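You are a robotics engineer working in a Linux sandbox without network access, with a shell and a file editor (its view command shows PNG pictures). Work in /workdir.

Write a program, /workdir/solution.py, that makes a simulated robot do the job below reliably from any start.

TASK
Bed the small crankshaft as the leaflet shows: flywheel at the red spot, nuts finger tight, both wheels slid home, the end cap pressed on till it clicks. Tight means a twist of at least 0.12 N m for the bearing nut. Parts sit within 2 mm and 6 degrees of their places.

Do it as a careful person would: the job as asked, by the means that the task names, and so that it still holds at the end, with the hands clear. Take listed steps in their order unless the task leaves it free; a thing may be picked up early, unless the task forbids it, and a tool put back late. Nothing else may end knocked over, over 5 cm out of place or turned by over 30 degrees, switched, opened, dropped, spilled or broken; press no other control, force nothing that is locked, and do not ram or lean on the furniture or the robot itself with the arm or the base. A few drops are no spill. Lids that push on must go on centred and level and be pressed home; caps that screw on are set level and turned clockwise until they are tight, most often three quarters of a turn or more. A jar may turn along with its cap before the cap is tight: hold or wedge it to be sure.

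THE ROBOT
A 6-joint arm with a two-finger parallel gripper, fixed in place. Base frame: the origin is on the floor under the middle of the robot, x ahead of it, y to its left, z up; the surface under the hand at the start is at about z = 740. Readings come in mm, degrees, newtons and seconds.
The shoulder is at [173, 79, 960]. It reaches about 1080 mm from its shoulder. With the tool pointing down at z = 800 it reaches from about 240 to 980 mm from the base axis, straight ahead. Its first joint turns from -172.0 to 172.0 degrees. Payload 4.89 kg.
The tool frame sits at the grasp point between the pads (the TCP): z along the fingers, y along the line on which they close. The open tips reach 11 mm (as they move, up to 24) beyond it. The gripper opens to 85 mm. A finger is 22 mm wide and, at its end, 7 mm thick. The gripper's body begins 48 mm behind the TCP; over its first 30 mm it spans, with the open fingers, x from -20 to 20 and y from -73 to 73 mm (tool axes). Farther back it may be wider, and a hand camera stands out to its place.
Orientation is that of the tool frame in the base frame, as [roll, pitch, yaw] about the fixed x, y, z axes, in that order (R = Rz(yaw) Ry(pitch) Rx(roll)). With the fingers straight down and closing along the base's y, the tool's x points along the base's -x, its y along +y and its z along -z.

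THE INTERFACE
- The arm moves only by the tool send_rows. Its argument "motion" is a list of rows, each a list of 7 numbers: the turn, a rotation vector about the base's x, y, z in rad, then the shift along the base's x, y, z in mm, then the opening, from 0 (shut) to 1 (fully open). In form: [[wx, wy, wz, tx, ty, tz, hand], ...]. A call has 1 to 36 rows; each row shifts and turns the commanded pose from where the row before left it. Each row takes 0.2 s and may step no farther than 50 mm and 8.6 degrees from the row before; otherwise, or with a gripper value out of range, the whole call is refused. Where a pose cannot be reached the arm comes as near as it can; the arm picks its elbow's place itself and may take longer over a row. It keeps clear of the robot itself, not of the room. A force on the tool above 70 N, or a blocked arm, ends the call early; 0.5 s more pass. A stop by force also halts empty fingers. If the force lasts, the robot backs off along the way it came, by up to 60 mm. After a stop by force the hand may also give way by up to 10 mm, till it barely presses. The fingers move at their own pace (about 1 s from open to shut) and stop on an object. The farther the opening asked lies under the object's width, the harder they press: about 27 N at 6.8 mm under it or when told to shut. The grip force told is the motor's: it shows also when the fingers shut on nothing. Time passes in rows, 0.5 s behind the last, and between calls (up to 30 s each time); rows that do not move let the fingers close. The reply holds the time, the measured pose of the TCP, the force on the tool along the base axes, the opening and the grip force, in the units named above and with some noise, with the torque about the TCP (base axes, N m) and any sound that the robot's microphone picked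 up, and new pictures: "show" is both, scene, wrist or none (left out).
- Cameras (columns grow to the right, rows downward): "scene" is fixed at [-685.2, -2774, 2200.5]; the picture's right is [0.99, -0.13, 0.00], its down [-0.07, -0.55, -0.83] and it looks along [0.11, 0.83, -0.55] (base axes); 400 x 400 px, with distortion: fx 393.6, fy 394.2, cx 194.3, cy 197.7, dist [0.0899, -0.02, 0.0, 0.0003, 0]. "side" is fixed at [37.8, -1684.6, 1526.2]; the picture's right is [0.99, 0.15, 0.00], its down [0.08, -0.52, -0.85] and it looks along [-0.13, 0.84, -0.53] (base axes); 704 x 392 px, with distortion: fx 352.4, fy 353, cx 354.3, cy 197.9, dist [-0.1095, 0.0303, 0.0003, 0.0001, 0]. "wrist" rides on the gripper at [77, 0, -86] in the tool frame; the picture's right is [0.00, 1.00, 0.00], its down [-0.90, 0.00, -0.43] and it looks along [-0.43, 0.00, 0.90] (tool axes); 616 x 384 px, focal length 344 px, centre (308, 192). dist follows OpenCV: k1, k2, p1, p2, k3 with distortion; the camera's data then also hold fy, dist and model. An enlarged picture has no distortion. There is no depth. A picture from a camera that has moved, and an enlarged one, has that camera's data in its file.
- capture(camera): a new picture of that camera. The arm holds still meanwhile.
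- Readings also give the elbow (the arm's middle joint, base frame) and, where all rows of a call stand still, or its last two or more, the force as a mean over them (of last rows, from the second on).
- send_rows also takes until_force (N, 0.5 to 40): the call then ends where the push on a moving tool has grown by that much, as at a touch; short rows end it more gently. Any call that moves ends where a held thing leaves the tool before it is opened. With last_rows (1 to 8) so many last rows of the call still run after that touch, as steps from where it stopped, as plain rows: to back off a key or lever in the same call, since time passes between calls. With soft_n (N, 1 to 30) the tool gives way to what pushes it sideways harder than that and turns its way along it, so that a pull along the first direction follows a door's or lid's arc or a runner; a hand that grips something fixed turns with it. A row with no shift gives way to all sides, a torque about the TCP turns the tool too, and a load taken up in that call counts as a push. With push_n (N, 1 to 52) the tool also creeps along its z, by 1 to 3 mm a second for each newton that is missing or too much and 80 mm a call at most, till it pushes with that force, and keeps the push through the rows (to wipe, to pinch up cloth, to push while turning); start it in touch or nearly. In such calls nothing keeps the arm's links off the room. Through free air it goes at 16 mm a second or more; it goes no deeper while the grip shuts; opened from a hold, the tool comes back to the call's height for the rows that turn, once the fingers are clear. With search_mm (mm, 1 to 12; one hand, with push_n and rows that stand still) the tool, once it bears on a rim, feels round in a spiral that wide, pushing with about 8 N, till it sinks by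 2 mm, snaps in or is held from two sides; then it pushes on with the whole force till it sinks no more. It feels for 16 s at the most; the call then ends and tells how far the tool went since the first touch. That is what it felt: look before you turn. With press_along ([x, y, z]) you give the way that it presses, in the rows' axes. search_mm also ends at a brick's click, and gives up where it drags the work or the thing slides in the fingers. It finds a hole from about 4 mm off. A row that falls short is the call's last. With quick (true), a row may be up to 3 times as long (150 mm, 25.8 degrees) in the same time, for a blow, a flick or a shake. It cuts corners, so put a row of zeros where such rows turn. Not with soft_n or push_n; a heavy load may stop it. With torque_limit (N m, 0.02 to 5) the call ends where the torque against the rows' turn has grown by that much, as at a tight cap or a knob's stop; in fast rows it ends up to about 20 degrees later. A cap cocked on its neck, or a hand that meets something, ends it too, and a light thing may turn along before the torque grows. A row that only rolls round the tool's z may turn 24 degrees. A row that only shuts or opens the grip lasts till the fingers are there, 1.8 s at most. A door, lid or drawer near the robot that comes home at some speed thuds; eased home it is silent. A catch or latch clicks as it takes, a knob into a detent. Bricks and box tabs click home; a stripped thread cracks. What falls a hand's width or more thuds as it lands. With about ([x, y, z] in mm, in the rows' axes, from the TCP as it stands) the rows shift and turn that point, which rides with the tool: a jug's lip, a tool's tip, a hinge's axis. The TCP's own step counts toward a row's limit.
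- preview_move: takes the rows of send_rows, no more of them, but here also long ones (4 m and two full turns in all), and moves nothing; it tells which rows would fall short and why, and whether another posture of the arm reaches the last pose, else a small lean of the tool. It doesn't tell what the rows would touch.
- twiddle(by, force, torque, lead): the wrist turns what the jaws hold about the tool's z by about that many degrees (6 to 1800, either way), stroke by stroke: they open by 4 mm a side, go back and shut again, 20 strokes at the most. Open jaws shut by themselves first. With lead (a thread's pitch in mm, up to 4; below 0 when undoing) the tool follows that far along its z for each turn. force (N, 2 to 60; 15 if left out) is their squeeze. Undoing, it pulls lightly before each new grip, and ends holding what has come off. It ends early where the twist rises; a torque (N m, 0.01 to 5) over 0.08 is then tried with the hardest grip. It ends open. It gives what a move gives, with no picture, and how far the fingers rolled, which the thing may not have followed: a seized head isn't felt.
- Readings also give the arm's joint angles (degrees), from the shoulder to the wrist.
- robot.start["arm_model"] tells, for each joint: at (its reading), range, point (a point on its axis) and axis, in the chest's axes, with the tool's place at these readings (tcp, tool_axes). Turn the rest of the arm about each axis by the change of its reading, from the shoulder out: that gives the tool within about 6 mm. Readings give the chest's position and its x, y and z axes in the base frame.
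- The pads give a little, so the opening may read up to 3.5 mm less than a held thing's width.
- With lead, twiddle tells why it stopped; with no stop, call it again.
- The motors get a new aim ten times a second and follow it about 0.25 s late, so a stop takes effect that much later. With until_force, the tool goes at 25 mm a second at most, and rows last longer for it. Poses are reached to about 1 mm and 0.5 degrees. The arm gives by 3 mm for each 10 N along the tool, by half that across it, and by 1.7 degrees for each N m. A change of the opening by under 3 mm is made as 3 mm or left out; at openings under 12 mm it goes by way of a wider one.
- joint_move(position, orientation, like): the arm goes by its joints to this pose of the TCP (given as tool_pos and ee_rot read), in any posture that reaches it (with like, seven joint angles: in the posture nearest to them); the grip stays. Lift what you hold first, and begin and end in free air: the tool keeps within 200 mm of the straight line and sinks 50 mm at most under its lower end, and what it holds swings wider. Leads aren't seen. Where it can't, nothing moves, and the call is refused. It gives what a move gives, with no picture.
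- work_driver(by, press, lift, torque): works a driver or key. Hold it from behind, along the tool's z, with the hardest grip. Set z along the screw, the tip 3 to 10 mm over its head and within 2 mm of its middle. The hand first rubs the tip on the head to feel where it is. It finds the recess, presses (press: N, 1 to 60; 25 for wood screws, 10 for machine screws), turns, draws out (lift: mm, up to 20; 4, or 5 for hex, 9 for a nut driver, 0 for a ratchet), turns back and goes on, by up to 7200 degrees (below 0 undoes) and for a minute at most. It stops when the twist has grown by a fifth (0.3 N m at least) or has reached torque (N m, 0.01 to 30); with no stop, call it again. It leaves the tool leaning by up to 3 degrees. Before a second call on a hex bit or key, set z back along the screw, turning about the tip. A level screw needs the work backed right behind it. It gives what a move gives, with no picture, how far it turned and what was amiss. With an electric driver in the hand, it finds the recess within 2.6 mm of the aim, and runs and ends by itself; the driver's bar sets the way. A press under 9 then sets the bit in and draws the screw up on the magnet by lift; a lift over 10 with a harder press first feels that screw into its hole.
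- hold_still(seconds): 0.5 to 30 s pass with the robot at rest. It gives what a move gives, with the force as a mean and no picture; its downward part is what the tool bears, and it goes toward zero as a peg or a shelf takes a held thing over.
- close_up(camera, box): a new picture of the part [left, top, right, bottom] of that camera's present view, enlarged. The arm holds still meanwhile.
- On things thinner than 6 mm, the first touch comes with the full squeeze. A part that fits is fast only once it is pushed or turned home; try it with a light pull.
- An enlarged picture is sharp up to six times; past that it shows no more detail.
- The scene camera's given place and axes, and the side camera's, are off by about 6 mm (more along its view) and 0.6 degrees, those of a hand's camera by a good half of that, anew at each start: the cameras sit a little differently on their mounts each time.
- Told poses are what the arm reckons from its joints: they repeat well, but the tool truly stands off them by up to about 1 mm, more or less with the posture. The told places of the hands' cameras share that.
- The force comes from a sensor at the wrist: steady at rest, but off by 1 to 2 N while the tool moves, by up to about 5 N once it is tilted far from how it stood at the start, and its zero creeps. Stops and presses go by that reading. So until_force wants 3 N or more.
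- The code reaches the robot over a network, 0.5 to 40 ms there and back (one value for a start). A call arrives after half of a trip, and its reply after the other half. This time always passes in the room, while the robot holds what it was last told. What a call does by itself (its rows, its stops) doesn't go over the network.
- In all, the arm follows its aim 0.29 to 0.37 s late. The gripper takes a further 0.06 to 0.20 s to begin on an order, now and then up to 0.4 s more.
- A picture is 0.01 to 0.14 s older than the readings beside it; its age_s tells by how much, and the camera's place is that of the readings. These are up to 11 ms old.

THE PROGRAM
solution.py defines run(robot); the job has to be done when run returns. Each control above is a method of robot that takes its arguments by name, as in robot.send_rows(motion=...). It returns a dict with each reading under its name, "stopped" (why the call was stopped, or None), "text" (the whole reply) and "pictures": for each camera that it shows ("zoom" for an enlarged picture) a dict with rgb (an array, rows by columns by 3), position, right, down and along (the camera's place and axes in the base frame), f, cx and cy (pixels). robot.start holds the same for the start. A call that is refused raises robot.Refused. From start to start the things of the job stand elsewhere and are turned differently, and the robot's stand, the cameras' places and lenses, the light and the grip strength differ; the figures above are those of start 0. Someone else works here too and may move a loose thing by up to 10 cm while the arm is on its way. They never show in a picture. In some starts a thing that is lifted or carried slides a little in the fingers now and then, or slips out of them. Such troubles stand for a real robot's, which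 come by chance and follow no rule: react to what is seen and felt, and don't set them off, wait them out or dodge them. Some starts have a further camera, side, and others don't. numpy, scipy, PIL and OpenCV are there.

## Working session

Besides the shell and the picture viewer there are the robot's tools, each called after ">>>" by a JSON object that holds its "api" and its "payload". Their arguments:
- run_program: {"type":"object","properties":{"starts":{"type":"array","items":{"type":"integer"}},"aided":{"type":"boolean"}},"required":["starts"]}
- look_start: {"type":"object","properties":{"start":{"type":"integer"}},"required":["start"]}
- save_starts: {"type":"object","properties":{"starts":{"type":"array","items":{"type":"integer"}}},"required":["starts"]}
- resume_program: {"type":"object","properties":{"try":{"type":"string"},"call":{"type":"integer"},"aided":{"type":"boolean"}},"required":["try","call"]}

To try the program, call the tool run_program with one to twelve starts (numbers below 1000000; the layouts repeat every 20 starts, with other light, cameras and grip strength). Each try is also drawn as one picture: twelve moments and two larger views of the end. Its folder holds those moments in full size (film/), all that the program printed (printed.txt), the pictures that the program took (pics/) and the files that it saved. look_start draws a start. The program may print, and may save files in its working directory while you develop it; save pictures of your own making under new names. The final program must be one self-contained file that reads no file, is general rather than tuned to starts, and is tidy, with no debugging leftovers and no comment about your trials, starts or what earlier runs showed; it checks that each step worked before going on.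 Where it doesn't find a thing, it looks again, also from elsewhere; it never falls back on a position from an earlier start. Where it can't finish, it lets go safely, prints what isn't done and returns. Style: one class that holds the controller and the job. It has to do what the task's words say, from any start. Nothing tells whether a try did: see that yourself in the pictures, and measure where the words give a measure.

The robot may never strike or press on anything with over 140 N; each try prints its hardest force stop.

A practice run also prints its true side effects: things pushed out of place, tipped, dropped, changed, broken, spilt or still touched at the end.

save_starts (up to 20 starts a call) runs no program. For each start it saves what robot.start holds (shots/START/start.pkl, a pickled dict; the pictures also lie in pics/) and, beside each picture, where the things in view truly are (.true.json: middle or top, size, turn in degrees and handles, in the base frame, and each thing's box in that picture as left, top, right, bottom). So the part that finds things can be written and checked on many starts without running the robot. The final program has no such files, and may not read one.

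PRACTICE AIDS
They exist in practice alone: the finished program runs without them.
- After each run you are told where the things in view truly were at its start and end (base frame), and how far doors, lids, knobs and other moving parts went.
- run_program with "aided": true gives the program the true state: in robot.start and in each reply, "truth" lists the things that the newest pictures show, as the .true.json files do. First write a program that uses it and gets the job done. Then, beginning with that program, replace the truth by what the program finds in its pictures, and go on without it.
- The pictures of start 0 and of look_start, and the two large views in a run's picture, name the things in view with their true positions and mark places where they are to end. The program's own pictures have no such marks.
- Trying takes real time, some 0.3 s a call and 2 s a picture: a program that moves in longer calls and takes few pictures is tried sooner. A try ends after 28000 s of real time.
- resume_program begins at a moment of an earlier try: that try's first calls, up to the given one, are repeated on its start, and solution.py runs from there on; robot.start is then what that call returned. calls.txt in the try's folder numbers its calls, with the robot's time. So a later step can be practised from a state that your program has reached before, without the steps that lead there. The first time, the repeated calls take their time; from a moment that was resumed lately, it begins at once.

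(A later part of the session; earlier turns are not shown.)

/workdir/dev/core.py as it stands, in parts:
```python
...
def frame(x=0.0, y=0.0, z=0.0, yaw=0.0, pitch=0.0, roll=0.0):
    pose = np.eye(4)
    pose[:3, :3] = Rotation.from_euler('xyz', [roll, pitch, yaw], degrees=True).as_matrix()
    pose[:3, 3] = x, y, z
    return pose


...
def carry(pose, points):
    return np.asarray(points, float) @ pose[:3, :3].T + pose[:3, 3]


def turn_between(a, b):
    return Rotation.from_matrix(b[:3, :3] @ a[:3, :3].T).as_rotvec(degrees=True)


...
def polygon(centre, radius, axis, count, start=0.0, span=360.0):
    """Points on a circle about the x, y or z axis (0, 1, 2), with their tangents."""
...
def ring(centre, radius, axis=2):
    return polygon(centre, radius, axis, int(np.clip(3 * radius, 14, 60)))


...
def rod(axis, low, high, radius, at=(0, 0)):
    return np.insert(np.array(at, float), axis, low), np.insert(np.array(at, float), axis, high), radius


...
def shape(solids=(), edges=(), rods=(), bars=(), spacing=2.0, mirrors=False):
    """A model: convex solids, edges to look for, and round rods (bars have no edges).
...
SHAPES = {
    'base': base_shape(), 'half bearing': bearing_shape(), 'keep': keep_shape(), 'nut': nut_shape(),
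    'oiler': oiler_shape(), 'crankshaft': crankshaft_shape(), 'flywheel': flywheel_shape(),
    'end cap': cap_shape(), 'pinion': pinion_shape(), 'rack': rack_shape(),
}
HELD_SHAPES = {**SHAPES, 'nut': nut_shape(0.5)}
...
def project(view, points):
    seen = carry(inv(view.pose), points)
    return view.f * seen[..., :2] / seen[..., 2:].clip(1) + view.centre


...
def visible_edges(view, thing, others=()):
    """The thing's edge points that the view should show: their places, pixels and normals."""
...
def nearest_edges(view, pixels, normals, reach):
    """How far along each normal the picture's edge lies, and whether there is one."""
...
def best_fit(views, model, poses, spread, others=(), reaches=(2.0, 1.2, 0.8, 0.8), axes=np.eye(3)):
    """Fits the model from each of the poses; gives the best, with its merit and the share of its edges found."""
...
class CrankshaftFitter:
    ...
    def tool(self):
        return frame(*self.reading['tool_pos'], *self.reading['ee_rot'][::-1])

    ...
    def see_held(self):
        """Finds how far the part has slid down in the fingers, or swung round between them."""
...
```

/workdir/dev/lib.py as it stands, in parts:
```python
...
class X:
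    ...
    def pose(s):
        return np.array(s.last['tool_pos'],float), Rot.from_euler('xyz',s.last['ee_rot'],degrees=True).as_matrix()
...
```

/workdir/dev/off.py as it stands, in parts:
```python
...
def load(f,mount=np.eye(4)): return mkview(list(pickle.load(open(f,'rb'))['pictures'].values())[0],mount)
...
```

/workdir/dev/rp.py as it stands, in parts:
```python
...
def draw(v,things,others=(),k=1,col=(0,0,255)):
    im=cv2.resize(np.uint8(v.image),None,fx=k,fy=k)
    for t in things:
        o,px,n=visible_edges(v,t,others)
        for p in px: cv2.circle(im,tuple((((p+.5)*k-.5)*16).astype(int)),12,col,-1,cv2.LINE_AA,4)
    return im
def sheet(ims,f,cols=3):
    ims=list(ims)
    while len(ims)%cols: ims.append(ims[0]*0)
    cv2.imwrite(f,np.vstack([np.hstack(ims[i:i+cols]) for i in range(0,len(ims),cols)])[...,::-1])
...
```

View /workdir/dev/a.png

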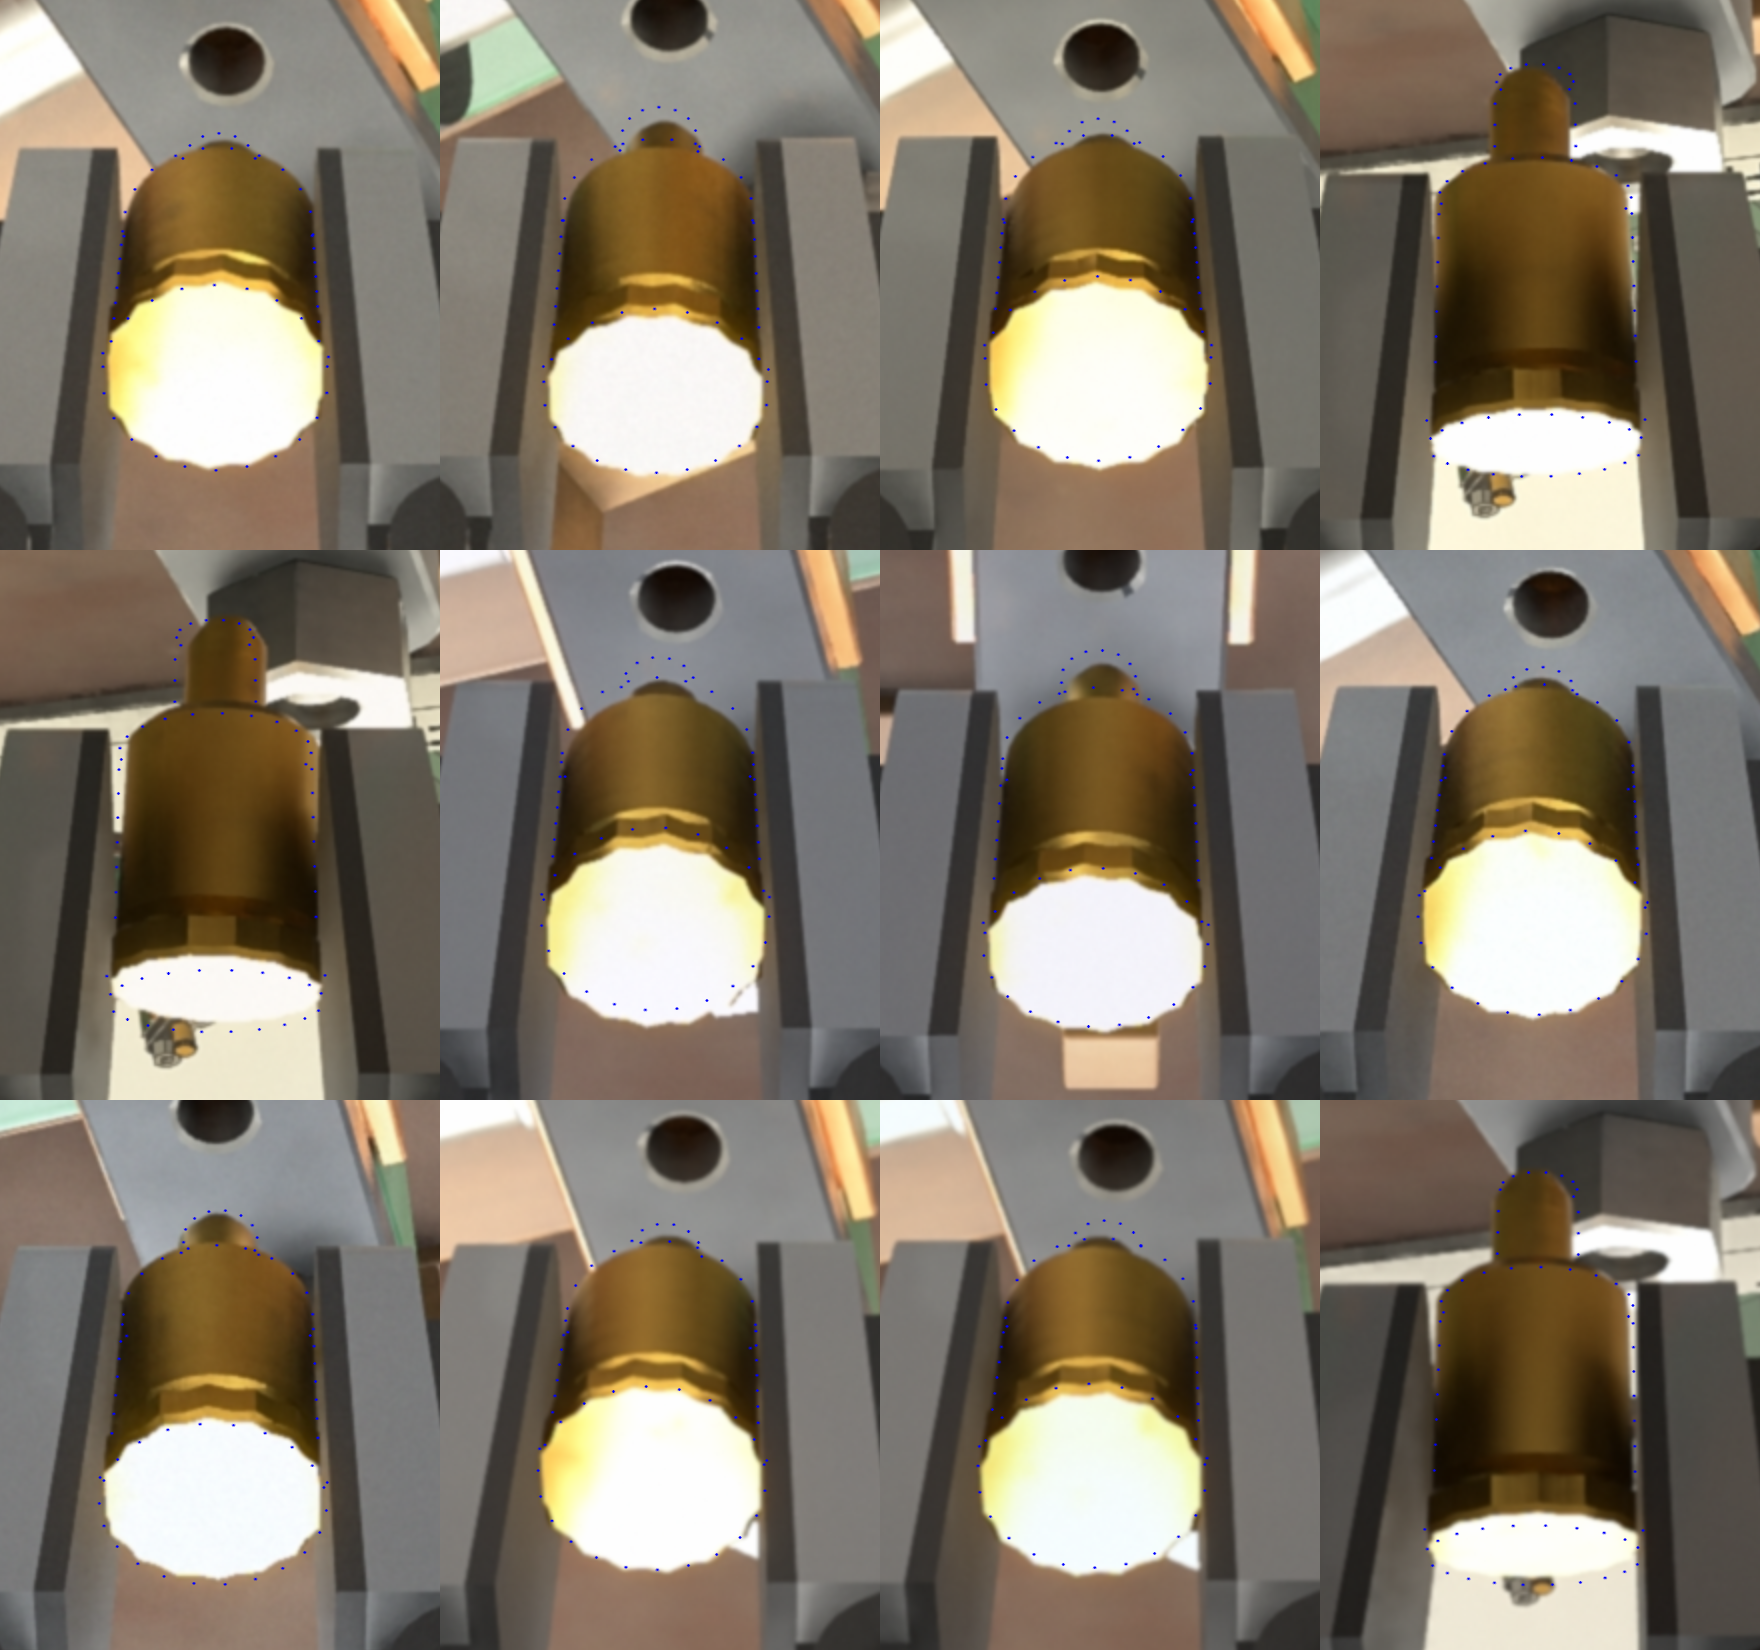

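```bash
cd /workdir; cat > dev/t33.py <<'E'
from rp import *
C=pickle.load(open('/tmp/oil.pk','rb'))
def model(rt=7.4,rb=7,zb=-4.5,rs=2.9,zs=-14,r1=3,r2=7,r3=7.5):
    return shape(edges=[ring((0,0,14),rt),ring((0,0,zb),rb),ring((0,0,zs),rs)],rods=[rod(2,-14,-5,r1),rod(2,-5,10,r2),rod(2,10.5,14,r3)])
def groups(M,T,v):
    th=Bag(shape=M,pose=T); own,px,nm=visible_edges(v,th,v.hand)
    sc=v.f/norm(T[:3,3]-v.pose[:3,3]); mi,fd=nearest_edges(v,px,nm,1.2*sc)
    # sign: outward
    out=project(v,carry(T,own*(1.02,1.02,1)))-px; rate=(out*nm).sum(1)/(0.02*norm(own[:,:2],axis=1))
    tl=carry(inv(v.tool)@T,own)-(inv(v.tool)@T)[:3,3]
    g={}
    for o,m,f,r,t in zip(own,mi,fd,rate,tl):
        if not f or abs(r)<0.4*sc: continue
        z=o[2]; part='top' if z>13.9 else 'head' if z>10.4 else 'bot' if abs(z+4.5)<.3 or abs(z+5)<.05 else 'body' if z>-5 else 'tip' if z<-13.4 else 'stem'
        side='y' if abs(t[1])>abs(t[0]) else '+x' if t[0]>0 else '-x'
        g.setdefault((part,side),[]).append(m/r)
    return {k:np.mean(x) for k,x in g.items()}
M=model(); G={}
for c in C:
    if abs(c['ih'][2,2])<0.99: continue
    for k,x in groups(M,c['v'].tool@c['ih'],c['v']).items(): G.setdefault(k,[]).append(x)
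for k in sorted(G): print(k,len(G[k]),np.percentile(G[k],[25,50,75]))
print('leaning'); G={}
for c in C:
    if abs(c['ih'][2,2])>0.99: continue
    for k,x in groups(M,c['v'].tool@c['ih'],c['v']).items(): G.setdefault(k,[]).append(x)
for k in sorted(G): print(k,len(G[k]),np.percentile(G[k],[25,50,75]))
E
python dev/t33.py
```

```text
('body', 'y') 40 [-0.05 -0.01  0.04]
('bot', '+x') 40 [-0.4  -0.05  0.12]
('bot', 'y') 40 [-0.11 -0.02  0.08]
('head', 'y') 39 [-0.55 -0.47 -0.41]
('stem', 'y') 5 [-0.06 -0.06  0.16]
('tip', '+x') 40 [-1.26 -0.94 -0.57]
('tip', 'y') 40 [-0.73 -0.48 -0.19]
('top', '+x') 40 [-0.25 -0.04  0.12]
('top', '-x') 40 [-0.18  0.07  0.41]
('top', 'y') 40 [-0.25 -0.19 -0.17]
leaning
('body', 'y') 10 [0.03 0.09 0.17]
('bot', '+x') 10 [-0.87 -0.32  0.62]
('bot', '-x') 4 [-0.55 -0.46 -0.38]
('bot', 'y') 14 [-0.15 -0.04  0.25]
('head', '-x') 1 [-0.33 -0.33 -0.33]
('head', 'y') 9 [-0.49 -0.41 -0.32]
('stem', '+x') 9 [-0.08 -0.07 -0.03]
('stem', 'y') 3 [0.06 0.09 0.1 ]
('tip', '+x') 9 [-0.82 -0.59 -0.25]
('tip', 'y') 3 [0.29 0.33 0.44]
('top', '+x') 8 [-0.65 -0.09 -0.03]
('top', '-x') 9 [-0.38 -0.09  0.18]
('top', 'y') 9 [-0.31  0.13  0.88]
```

```bash
cd /workdir; cat > dev/t34.py <<'E'
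from rp import *
C=pickle.load(open('/tmp/oil.pk','rb'))
def model(rt=7.25,rs=2.1):
    cone=np.vstack([polygon((0,0,z),r,2,16)[:,:3] for z,r in((-14,rs),(-13,3))])
    return shape([cone],[ring((0,0,14),rt),ring((0,0,-4.5),7),ring((0,0,-14),rs)],[rod(2,-13,-5,3),rod(2,-5,10,7)],[rod(2,10.5,14,rt)])
class S(CrankshaftFitter):
    def __init__(s,c): s.c=c; s.held=Bag(kind='oiler',shape=SHAPES['oiler'],in_hand=c['ih'].copy(),width=15)
    def tool(s): return s.c['v'].tool
    def picture(s,*a): return s.c['v']
out=[]
for M in (HELD_SHAPES['oiler'],model(),model(7.15)):
    HELD_SHAPES['oiler']=M; o=[]
    for c in C:
        s=S(c); s.see_held(); tip=lambda T:carry(T,(0,0,-14))
        o.append(np.r_[(s.held.in_hand-c['ih'])[:3,3],turn_between(c['ih'],s.held.in_hand)[1]])
    out.append(np.array(o)); print(np.percentile(o,[5,25,50,75,95],axis=0).T)
for k,c in enumerate(C): print(c['run'],c['n'],'lean%3.0f'%np.degrees(np.arccos(abs(c['ih'][2,2]))),*(o[k].round(1) for o in out),c['slide'].split('off')[1].split('F')[0],c['slide'].split('calls')[1][:2])
E
python dev/t34.py
```

```text
[[-0.98 -0.36 -0.2  -0.05  0.39]
 [-0.15 -0.04  0.03  0.1   0.24]
 [-0.9  -0.43  0.01  0.45  1.24]
 [-2.82 -0.14 -0.05 -0.    0.06]]
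[[-0.34 -0.18 -0.08  0.06  0.52]
 [-0.17 -0.04  0.03  0.09  0.2 ]
 [-1.12 -0.56 -0.24  0.03  0.77]
 [-0.27 -0.17 -0.09  0.01  0.14]]
[[-0.3  -0.11  0.01  0.14  0.79]
 [-0.16 -0.05  0.03  0.09  0.19]
 [-1.55 -0.72 -0.36 -0.06  0.81]
 [-0.38 -0.25 -0.17 -0.07  0.17]]
023_start80 322 lean  0 [-0.1  0.1  0.4 -0.1] [0.1 0.1 0.2 0. ] [ 0.1  0.1 -0.  -0.1]  [0.7 0.2 0. ]   4
023_start80 353 lean  0 [-0.1  0.1  0.1  0. ] [ 0.1  0.1 -0.1  0.1] [ 0.1  0.1 -0.3 -0. ]  [ 0.7 -0.5 -1.3]   4
023_start87 330 lean  0 [-0.4  0.1 -0.2 -0. ] [-0.2  0.1 -0.4 -0.1] [ 0.7  0.  -1.6 -0.2]  [ 0.7 -0.3 -0.4]   4
023_start87 368 lean  8 [-0.4  0.1 -0.2 -0.1] [-0.3  0.1 -0.2 -0.1] [-0.3  0.1 -0.3 -0.2]  [ 0.2 -0.8 -0.3]   4
023_start91 461 lean  0 [-1.   0.   1.1 -0. ] [-0.1  0.1 -0.1 -0. ] [-0.   0.1 -0.2 -0.1]  [ 0.6 -0.4 -0.2]   4
023_start91 482 lean  0 [-1.1  0.   1.3 -0.1] [-0.1  0.1  0.1 -0.1] [-0.1  0.1  0.  -0.1]  [-0.1  0.   0.5]   4
023_start93 457 lean  0 [-0.2 -0.1 -0.1 -0. ] [-0.1 -0.1 -0.3 -0.1] [-0.  -0.1 -0.5 -0.3]  [ 0.4  0.1 -0.3]   4
023_start93 478 lean 15 [-0.5 -0.1 -0.6 -0.1] [-0.3 -0.1 -0.6 -0.1] [-0.3 -0.1 -0.7 -0.2]  [-0.   0.3  0.5]   4
023_start96 405 lean  0 [ 0.1  0.   1.9 -0.1] [0.  0.  2.3 0.1] [ 0.1  0.   2.1 -0. ]  [ 1.  -0.8 -0.6]   5
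023_start96 430 lean  7 [-0.4  0.1 -0.5 -0.1] [-0.4  0.1 -0.5 -0.2] [-0.3  0.1 -0.6 -0.3]  [ 0.6 -0.3  0.2]   3
025_start10 363 lean  0 [-0.   0.2  0.1  0. ] [ 0.1  0.1 -0.2  0. ] [ 0.2  0.1 -0.3 -0. ]  [ 1.   0.  -0.6]   4
025_start10 403 lean 43 [ 0.6  0.   0.  -0.1] [ 0.8 -0.  -0.4  0. ] [ 2.  -0.1 -2.1  0.1]  [ 0.1 -0.1 -1.6]   4
025_start12 476 lean  0 [-0.2 -0.1  0.5 -0. ] [-0.  -0.   0.5  0.1] [ 0.1 -0.   0.4  0. ]  [ 0.1 -0.2  0.1]   2
025_start12 578 lean  1 [-0.2  0.  -0.7 -0.1] [-0.2  0.1 -0.8 -0.4] [-0.   0.1 -1.  -0.5]  [ 0.7 -0.1 -1.8]   2
025_start13 359 lean  0 [-0.3 -0.1  0.1 -0. ] [-0.1 -0.1 -0.1 -0.2] [-0.  -0.1 -0.2 -0.2]  [ 0.1 -0.4 -0.9]   4
025_start13 430 lean 15 [-0.3 -0.1 -0.2 -0.2] [-0.2 -0.1 -0.2 -0. ] [-0.1 -0.1 -0.3 -0.2]  [-0.4 -0.4 -0. ]   4
025_start14 445 lean  8 [-0.3  0.2 -0.1 -0.3] [-0.1  0.2 -0.4 -0.1] [-0.   0.2 -0.6 -0.2]  [ 0.5 -0.4  1.6]   4
025_start14 480 lean 43 [0.2 0.1 0.2 0.1] [0.3 0.1 0.  0.2] [ 0.5  0.1 -0.3  0.3]  [-0.8  1.   3.3]   4
025_start15 369 lean  0 [-0.1  0.1 -0.6  0. ] [-0.   0.1 -0.8 -0. ] [ 0.   0.1 -0.9 -0.1]  [ 0.4 -0.2 -0.9]   4
025_start15 391 lean  0 [-0.1  0.1 -0.  -0.1] [ 0.   0.1 -0.2  0. ] [ 0.1  0.1 -0.4 -0.1]  [ 0.1 -0.2 -0.2]   4
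025_start16 372 lean  0 [-0.4  0.2 -0.7 -3. ] [-0.2  0.2 -0.6 -0.2] [-0.2  0.2 -0.7 -0.3]  [ 0.5 -0.1 -0.6]   4
025_start16 413 lean 43 [ 0.3  0.1 -0.1  0.1] [ 0.5  0.1 -0.5  0.2] [ 1.1  0.1 -1.3  0.3]  [-0.5  0.2  1.7]   4
025_start19 578 lean  0 [ 0.1 -0.   0.9  0.1] [ 0.4 -0.   0.6  0.2] [ 0.5 -0.   0.5  0.1]  [ 0.9 -0.6 -0.6]   4
025_start19 600 lean  0 [-0.3 -0.1 -1.1  0. ] [-0.2 -0.1 -1.3 -0. ] [-0.1 -0.1 -1.4 -0.2]  [ 0.5 -0.2 -1.7]   4
025_start8 718 lean 43 [-0.2 -0.2 -0.  -0.2] [-0.2 -0.2 -0.  -0.2] [-0.2 -0.2 -0.  -0.2]  [ 0.5 -0.2 -0. ]   4
025_start8 754 lean 43 [-0.   0.   0.2 -0. ] [ 0.6 -0.  -0.6  0.1] [ 0.4  0.  -0.4  0.2]  [0.  0.3 2. ]   4
025_start9 591 lean  0 [-2.9 -0.   2.7 -0. ] [-0.3 -0.  -0.7 -0.2] [-0.3 -0.  -0.7 -0.3]  [ 2.2 -0.7 -3.8]   3
025_start9 647 lean 35 [ 0.5 -0.2  0.8 -0.2] [ 0.5 -0.3  0.8 -0.2] [ 0.5 -0.3  0.8 -0.2]  [-1.8  2.7 -3.9]   7
025_start9 681 lean  0 [  0.8  -0.1  -4.  -15.1] [  0.9  -0.1  -4.1 -15.1] [  0.9  -0.1  -4.2 -15.1]  [0.2 0.3 2.5]   4
025_start9 795 lean 35 [-0.1  0.2  0.1 -0.2] [-0.1  0.2  0.1 -0.3] [-0.1  0.2  0.  -0.3]  [0.8 5.5 2.9]   7
026_start100 366 lean  0 [-0.3  0.  -0.2  0. ] [-0.2  0.  -0.3 -0.1] [-0.1  0.  -0.5 -0.2]  [ 0.5  0.2 -0.1]   2
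026_start100 384 lean  0 [-0.2 -0.   0.2 -0.1] [-0.  -0.   0.  -0.1] [ 0.   0.  -0.1 -0.2]  [ 1.1 -1.4 -1.9]   5
026_start101 338 lean  0 [-0.2  0.   0.1 -0.1] [-0.   0.  -0.1 -0.2] [ 0.1  0.  -0.3 -0.2]  [ 0.1 -0.3 -0.6]   2
026_start101 357 lean 15 [ 0.1  0.3 -0.6 -2.8] [ 0.1  0.3 -0.5 -0.1] [ 0.1  0.3 -0.6 -0.1]  [ 0.9  0.1 -0.7]   4
026_start102 339 lean  0 [-0.1 -0.  -0.2 -0.1] [ 0.1 -0.  -0.4 -0.1] [ 0.2 -0.  -0.6 -0.2]  [ 0.3 -0.3 -0.1]   2
026_start102 358 lean  0 [-0.   0.   0.9 -0. ] [0.2 0.  0.7 0.1] [ 0.2  0.   0.7 -0. ]  [ 0.4 -0.2 -0.8]   4
026_start103 321 lean  0 [-0.3  0.  -0.8 -0. ] [-0.1 -0.  -1.  -0. ] [-0.   0.  -1.2 -0.1]  [ 0.5 -0.2 -0.7]   3
026_start103 387 lean 15 [-0.5 -0.  -0.5 -0.1] [-0.5 -0.1 -0.6 -0.2] [-0.4 -0.1 -0.7 -0.3]  [ 2.4 -0.8 -1. ]   5
026_start104 351 lean  0 [-1.   0.   0.1 -0. ] [-0.1  0.  -1.   0. ] [-0.   0.  -1.1 -0.1]  [ 1.7 -1.3 -3.2]   5
026_start104 374 lean  0 [-0.9  0.1  1.2  0.1] [ 0.   0.1 -0.   0. ] [ 0.1  0.1 -0.2 -0.1]  [ 0.3  3.5 -4.6]   7
026_start106 347 lean  0 [-0.2  0.1  0.   0. ] [-0.2  0.1 -0.1 -0.2] [-0.1  0.1 -0.3 -0.3]  [ 0.2  0.1 -0.1]   4
026_start106 376 lean  0 [-1.   0.1  1.   0.1] [-0.1  0.1 -0.2 -0. ] [ 0.   0.1 -0.3 -0.1]  [ 0.3 -0.  -0.5]   4
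026_start107 343 lean  0 [-0.2  0.1  0.5 -0. ] [0.  0.1 0.3 0. ] [ 0.1  0.1  0.1 -0.1]  [ 0.4 -0.1 -0.9]   4
026_start107 363 lean  8 [-0.4  0.1 -0.4 -0.1] [-0.3  0.1 -0.4 -0.3] [-0.3  0.1 -0.4 -0.3]  [ 0.1  0.1 -0.5]   4
026_start108 352 lean  0 [-0.1  0.1 -0.6  0. ] [-0.   0.1 -0.8 -0.1] [-0.   0.1 -0.8 -0.2]  [ 0.6  0.  -0.4]   3
026_start108 391 lean 35 [-0.  -0.1  0.3 -0.2] [ 0.  -0.1  0.2 -0.2] [ 0.  -0.1  0.1 -0.3]  [ 1.8  0.1 -2. ]   6
026_start108 500 lean 35 [ 0.3  0.3  0.8 -0.1] [ 0.4  0.3  0.7 -0.1] [ 0.1  0.3  0.9 -2.7]  [ 0.9  0.2 -0.1]   4
026_start109 345 lean  0 [-0.5  0.1 -1.2 -0. ] [-0.3  0.1 -1.5 -0.2] [-0.2  0.1 -1.5 -0.3]  [-0.  -0.  -0.1]   4
026_start109 366 lean  7 [-0.4  0.1 -0.5 -0.2] [-0.3  0.1 -0.3 -0.1] [-0.3  0.1 -0.5 -0.2]  [0.5 0.1 0.2]   2
026_start110 347 lean  0 [-0.1 -0.  -0.2 -0. ] [ 0.1 -0.  -0.4 -0. ] [ 0.2 -0.  -0.5 -0.1]  [ 0.8 -0.3 -0.6]   2
026_start110 369 lean  7 [-0.  -0.1  0.5 -0.1] [ 0.1 -0.1  0.4 -0. ] [ 0.2 -0.1  0.3 -0.1]  [ 0.8 -1.1 -1.3]   4
026_start111 355 lean  0 [-0.3  0.  -0.1 -2.9] [-0.1  0.  -0.1 -0.2] [-0.   0.  -0.3 -0.2]  [ 1.4  1.4 -3.1]   5
026_start111 470 lean  0 [-0.3 -0.1 -0.5  0. ] [-0.1 -0.1 -0.7 -0.1] [ 0.  -0.1 -1.  -0.2]  [ 0.6  0.1 -0.6]   4
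026_start111 491 lean 35 [-0.1 -0.1  0.7 -2.7] [-0.3 -0.3  1.2 -0.2] [-0.3 -0.3  1.2 -0.2]  [ 2.  -0.1 -1.1]   5
```

```bash
cd /workdir; cat > dev/t35.py <<'E'
from rp import *
C=pickle.load(open('/tmp/oil.pk','rb'))
ims=[]
for c in C:
    B=c['base']; th=[Bag(shape=SHAPES[k],pose=p,kind=k) for k,p in c['keeps']]; held=Bag(shape=SHAPES['oiler'],pose=c['v'].tool@c['ih'])
    seen=best_fit([c['v2']],SHAPES['base'],[B],(0.6,0.6,0.4,0,0,0.1),th+[held]); b=seen.pose
    side=np.sign(carry(inv(B),held.pose[:3,3])[1]); K=b@frame(0,side*50,98)
    oth=[t for t in th if t.kind!='keep']+[held]
    o=[]
    for vs in ([c['v']],[c['v2']],[c['v'],c['v2']]):
        k=best_fit(vs,SHAPES['keep'],[K],(.6,.6,.01,0,0,.5),oth,(1.5,1.2,.8,.6)); o.append(np.r_[(inv(K)@k.pose)[:2,3],k.share].round(2))
    print(c['run'],c['n'],(inv(B)@b)[:3,3].round(1),'%.2f'%seen.share,*o,c['slide'].split('off')[1].split('F')[0],c['slide'].split('calls')[1][:2])
    if (c['run'],c['n']) in (('026_start103',387),('026_start111',355),('026_start104',374),('026_start100',384)):
        ims+=[draw(c['v'],[Bag(shape=SHAPES['keep'],pose=K)],oth+c['v'].hand),cv2.resize(draw(c['v2'],[Bag(shape=SHAPES['base'],pose=b)],th+[held]+c['v'].hand),(616,384))]
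sheet([cv2.resize(i,(616,384)) for i in ims],'dev/a.png',2)
E
python dev/t35.py
```

```text
023_start80 322 [-0.3  0.3 -0.1] 0.91 [0.05 0.38 0.97] [-0.04  0.27  0.93] [0.01 0.35 0.95]  [0.7 0.2 0. ]   4
023_start80 353 [-0.1  0.3  0.6] 0.91 [0.09 0.19 0.97] [0.14 0.18 0.86] [0.12 0.2  0.92]  [ 0.7 -0.5 -1.3]   4
023_start87 330 [-0.4 -0.1 -0.3] 0.94 [0.31 0.05 0.94] [0.25 0.11 0.82] [0.29 0.06 0.87]  [ 0.7 -0.3 -0.4]   4
023_start87 368 [-0.2  0.6 -0.1] 0.91 [-0.45  0.12  1.  ] [-0.42  0.08  0.85] [-0.46  0.11  0.93]  [ 0.2 -0.8 -0.3]   4
023_start91 461 [-0.5  0.2  0.1] 0.95 [-0.17 -0.16  0.91] [-0.12 -0.05  0.77] [-0.15 -0.15  0.85]  [ 0.6 -0.4 -0.2]   4
023_start91 482 [-0.  -0.3 -0. ] 0.96 [-0.27  0.28  0.96] [-0.26  0.22  0.92] [-0.27  0.27  0.95]  [-0.1  0.   0.5]   4
023_start93 457 [-0.4 -0.2  0. ] 0.95 [ 0.4  -0.02  0.95] [ 0.15 -0.13  0.83] [ 0.34 -0.03  0.84]  [ 0.4  0.1 -0.3]   4
023_start93 478 [-0.2  0.3 -0.3] 0.95 [-0.21  0.1   1.  ] [-0.25 -0.01  0.89] [-0.23  0.07  0.93]  [-0.   0.3  0.5]   4
023_start96 405 [-0.4  0.1  0.1] 0.90 [ 0.07 -0.23  0.84] [ 0.09 -0.2   0.8 ] [ 0.08 -0.23  0.81]  [ 1.  -0.8 -0.6]   5
023_start96 430 [-0.3  0.4 -0.1] 0.94 [ 0.3  -0.3   0.94] [ 0.21 -0.38  0.86] [ 0.29 -0.31  0.88]  [ 0.6 -0.3  0.2]   3
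025_start10 363 [-0.1  0.   0. ] 0.96 [0.35 0.2  0.97] [0.23 0.15 0.95] [0.31 0.19 0.95]  [ 1.   0.  -0.6]   4
025_start10 403 [ 0.4 -0.2  0.3] 0.94 [-0.4   0.26  0.77] [-0.63  0.12  0.71] [-0.57  0.21  0.72]  [ 0.1 -0.1 -1.6]   4
025_start12 476 [-0.4  0.  -0.3] 0.97 [-0.31  0.16  1.  ] [-0.41  0.17  0.97] [-0.35  0.17  0.98]  [ 0.1 -0.2  0.1]   2
025_start12 578 [ 0.1 -0.1  0.2] 0.88 [-0.35 -0.17  0.94] [-0.07 -0.2   0.77] [-0.27 -0.18  0.82]  [ 0.7 -0.1 -1.8]   2
025_start13 359 [-0.3  0.2  0.3] 0.98 [-0.14  0.33  0.92] [-0.22  0.19  0.87] [-0.17  0.29  0.88]  [ 0.1 -0.4 -0.9]   4
025_start13 430 [-0.3  0.   0.1] 0.91 [-0.7   0.36  0.94] [-0.62 -0.05  0.85] [-0.74  0.3   0.81]  [-0.4 -0.4 -0. ]   4
025_start14 445 [-0.5 -0.1  0.6] 0.94 [-0.02 -0.09  0.76] [ 0.07 -0.34  0.84] [ 0.03 -0.18  0.84]  [ 0.5 -0.4  1.6]   4
025_start14 480 [ 0.1 -0.6  0.6] 0.94 [0.17 0.08 0.85] [0.22 0.01 0.78] [0.25 0.07 0.78]  [-0.8  1.   3.3]   4
025_start15 369 [-0.5 -0.   0.4] 0.90 [-0.3  -0.15  0.97] [-0.29 -0.28  0.91] [-0.3  -0.19  0.9 ]  [ 0.4 -0.2 -0.9]   4
025_start15 391 [-0.1  0.4  0.3] 0.84 [-0.19  0.01  0.97] [-0.19 -0.2   0.8 ] [-0.2  -0.01  0.91]  [ 0.1 -0.2 -0.2]   4
025_start16 372 [-0.6  0.4  0.3] 0.94 [-0.28  0.05  0.91] [-0.24  0.08  0.82] [-0.27  0.06  0.86]  [ 0.5 -0.1 -0.6]   4
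025_start16 413 [-0.1  0.3 -0.3] 0.96 [ 0.28 -0.1   0.82] [0.18 0.03 0.85] [ 0.29 -0.04  0.76]  [-0.5  0.2  1.7]   4
025_start19 578 [-0.4  0.2  0. ] 0.87 [0.14 0.02 0.97] [0.02 0.02 0.91] [0.09 0.02 0.95]  [ 0.9 -0.6 -0.6]   4
025_start19 600 [0.1 0.1 0.3] 0.87 [-0.59  0.25  1.  ] [-0.25  0.2   0.84] [-0.52  0.25  0.87]  [ 0.5 -0.2 -1.7]   4
025_start8 718 [-0.7  0.2  0.3] 0.96 [-0.   -0.03  0.92] [-0.13 -0.17  0.85] [-0.11 -0.08  0.81]  [ 0.5 -0.2 -0. ]   4
025_start8 754 [ 0.1 -0.  -0. ] 0.98 [ 0.34 -0.07  0.61] [ 0.22 -0.2   0.62] [ 0.29 -0.2   0.67]  [0.  0.3 2. ]   4
025_start9 591 [-0.5  0.1  0.5] 0.93 [ 0.21 -0.21  0.94] [ 0.12 -0.15  0.82] [ 0.18 -0.2   0.84]  [ 2.2 -0.7 -3.8]   3
025_start9 647 [-1.  -0.1  0.4] 0.80 [-0.03  0.52  1.  ] [0.6  0.37 0.88] [0.11 0.46 0.88]  [-1.8  2.7 -3.9]   7
025_start9 681 [-0.1 -0.   0.1] 0.92 [-0.61  0.43  0.96] [-0.36  0.17  0.93] [-0.52  0.33  0.89]  [0.2 0.3 2.5]   4
025_start9 795 [-1.1 -0.1  0.4] 0.78 [-0.07  0.49  1.  ] [-0.15  0.37  0.88] [-0.13  0.45  0.92]  [0.8 5.5 2.9]   7
026_start100 366 [-0.1  0.1 -0.1] 0.88 [0.08 0.46 0.94] [0.06 0.28 0.89] [0.07 0.43 0.92]  [ 0.5  0.2 -0.1]   2
026_start100 384 [-0.1 -0.1  0.1] 0.89 [-0.32 -0.04  0.97] [-0.37 -0.16  0.92] [-0.35 -0.05  0.94]  [ 1.1 -1.4 -1.9]   5
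026_start101 338 [ 0.1 -0.2  0.4] 0.95 [-0.51 -0.07  0.97] [-0.48 -0.24  0.79] [-0.52 -0.11  0.88]  [ 0.1 -0.3 -0.6]   2
026_start101 357 [-0.2 -0.   0.5] 0.88 [0.06 0.1  0.91] [0.06 0.19 0.81] [0.07 0.13 0.86]  [ 0.9  0.1 -0.7]   4
026_start102 339 [-0.4  0.2 -0.2] 0.95 [-0.27  0.31  1.  ] [-0.32  0.28  0.92] [-0.32  0.31  0.95]  [ 0.3 -0.3 -0.1]   2
026_start102 358 [ 0.1 -0.2  0.2] 0.87 [-0.65 -0.03  0.94] [-0.65 -0.01  0.76] [-0.67 -0.04  0.81]  [ 0.4 -0.2 -0.8]   4
026_start103 321 [-0.5  0.  -0.1] 0.92 [-0.05  0.21  0.94] [-0.36  0.04  0.74] [-0.17  0.17  0.86]  [ 0.5 -0.2 -0.7]   3
026_start103 387 [-0.3  0.3  0.4] 0.70 [-0.33  0.48  1.  ] [-0.09  0.2   0.75] [-0.29  0.37  0.86]  [ 2.4 -0.8 -1. ]   5
026_start104 351 [-0.3  0.  -0. ] 0.95 [-0.15 -0.05  0.97] [-0.23 -0.08  0.79] [-0.2  -0.07  0.84]  [ 1.7 -1.3 -3.2]   5
026_start104 374 [ 0.1 -0.1 -0.1] 0.95 [-0.26 -0.25  1.  ] [-0.42 -0.28  0.88] [-0.35 -0.26  0.92]  [ 0.3  3.5 -4.6]   7
026_start106 347 [-0.   0.2 -0.1] 0.98 [-0.4   0.09  1.  ] [-0.48  0.1   0.95] [-0.44  0.1   0.97]  [ 0.2  0.1 -0.1]   4
026_start106 376 [0.1 0.1 0.3] 0.95 [-0.14 -0.07  0.97] [-0.18 -0.28  0.9 ] [-0.15 -0.11  0.91]  [ 0.3 -0.  -0.5]   4
026_start107 343 [-0.4  0.4  0.5] 0.84 [0.3  0.01 1.  ] [0.47 0.01 0.76] [0.37 0.02 0.9 ]  [ 0.4 -0.1 -0.9]   4
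026_start107 363 [0.1 0.4 0.4] 0.88 [-0.09  0.23  0.97] [-0.08  0.21  0.95] [-0.09  0.22  0.96]  [ 0.1  0.1 -0.5]   4
026_start108 352 [-0.4 -0.  -0.2] 0.85 [0.38 0.26 0.93] [0.38 0.1  0.76] [0.39 0.23 0.87]  [ 0.6  0.  -0.4]   3
026_start108 391 [-1.1  0.3 -0.1] 0.85 [0.07 0.42 0.97] [0.09 0.33 0.96] [0.09 0.39 0.94]  [ 1.8  0.1 -2. ]   6
026_start108 500 [-1.2  0.8 -0.1] 0.91 [-0.01  0.3   0.93] [0.05 0.21 0.96] [0.02 0.27 0.95]  [ 0.9  0.2 -0.1]   4
026_start109 345 [-0.2 -0.  -0.2] 0.93 [-0.17  0.52  1.  ] [-0.24  0.43  0.81] [-0.21  0.51  0.9 ]  [-0.  -0.  -0.1]   4
026_start109 366 [ 0.1 -0.   0. ] 0.99 [0.31 0.26 0.96] [0.23 0.22 0.8 ] [0.31 0.25 0.94]  [0.5 0.1 0.2]   2
026_start110 347 [-0.3  0.3 -0.1] 0.97 [0.18 0.24 0.97] [0.11 0.2  0.91] [0.15 0.23 0.97]  [ 0.8 -0.3 -0.6]   2
026_start110 369 [-0.1  0.1  0.2] 0.96 [-0.47 -0.02  0.88] [-0.46 -0.15  0.83] [-0.49 -0.05  0.84]  [ 0.8 -1.1 -1.3]   4
026_start111 355 [-0.5  0.2  0.6] 0.90 [-0.12  0.36  0.81] [-0.04  0.49  0.81] [-0.07  0.4   0.82]  [ 1.4  1.4 -3.1]   5
026_start111 470 [-0.6  0.3  0.6] 0.89 [-0.09  0.32  0.83] [-0.04  0.42  0.77] [-0.07  0.35  0.82]  [ 0.6  0.1 -0.6]   4
026_start111 491 [-1.2  0.2  0.6] 0.85 [-0.08  0.38  1.  ] [-0.23  0.33  0.75] [-0.19  0.38  0.81]  [ 2.  -0.1 -1.1]   5
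```

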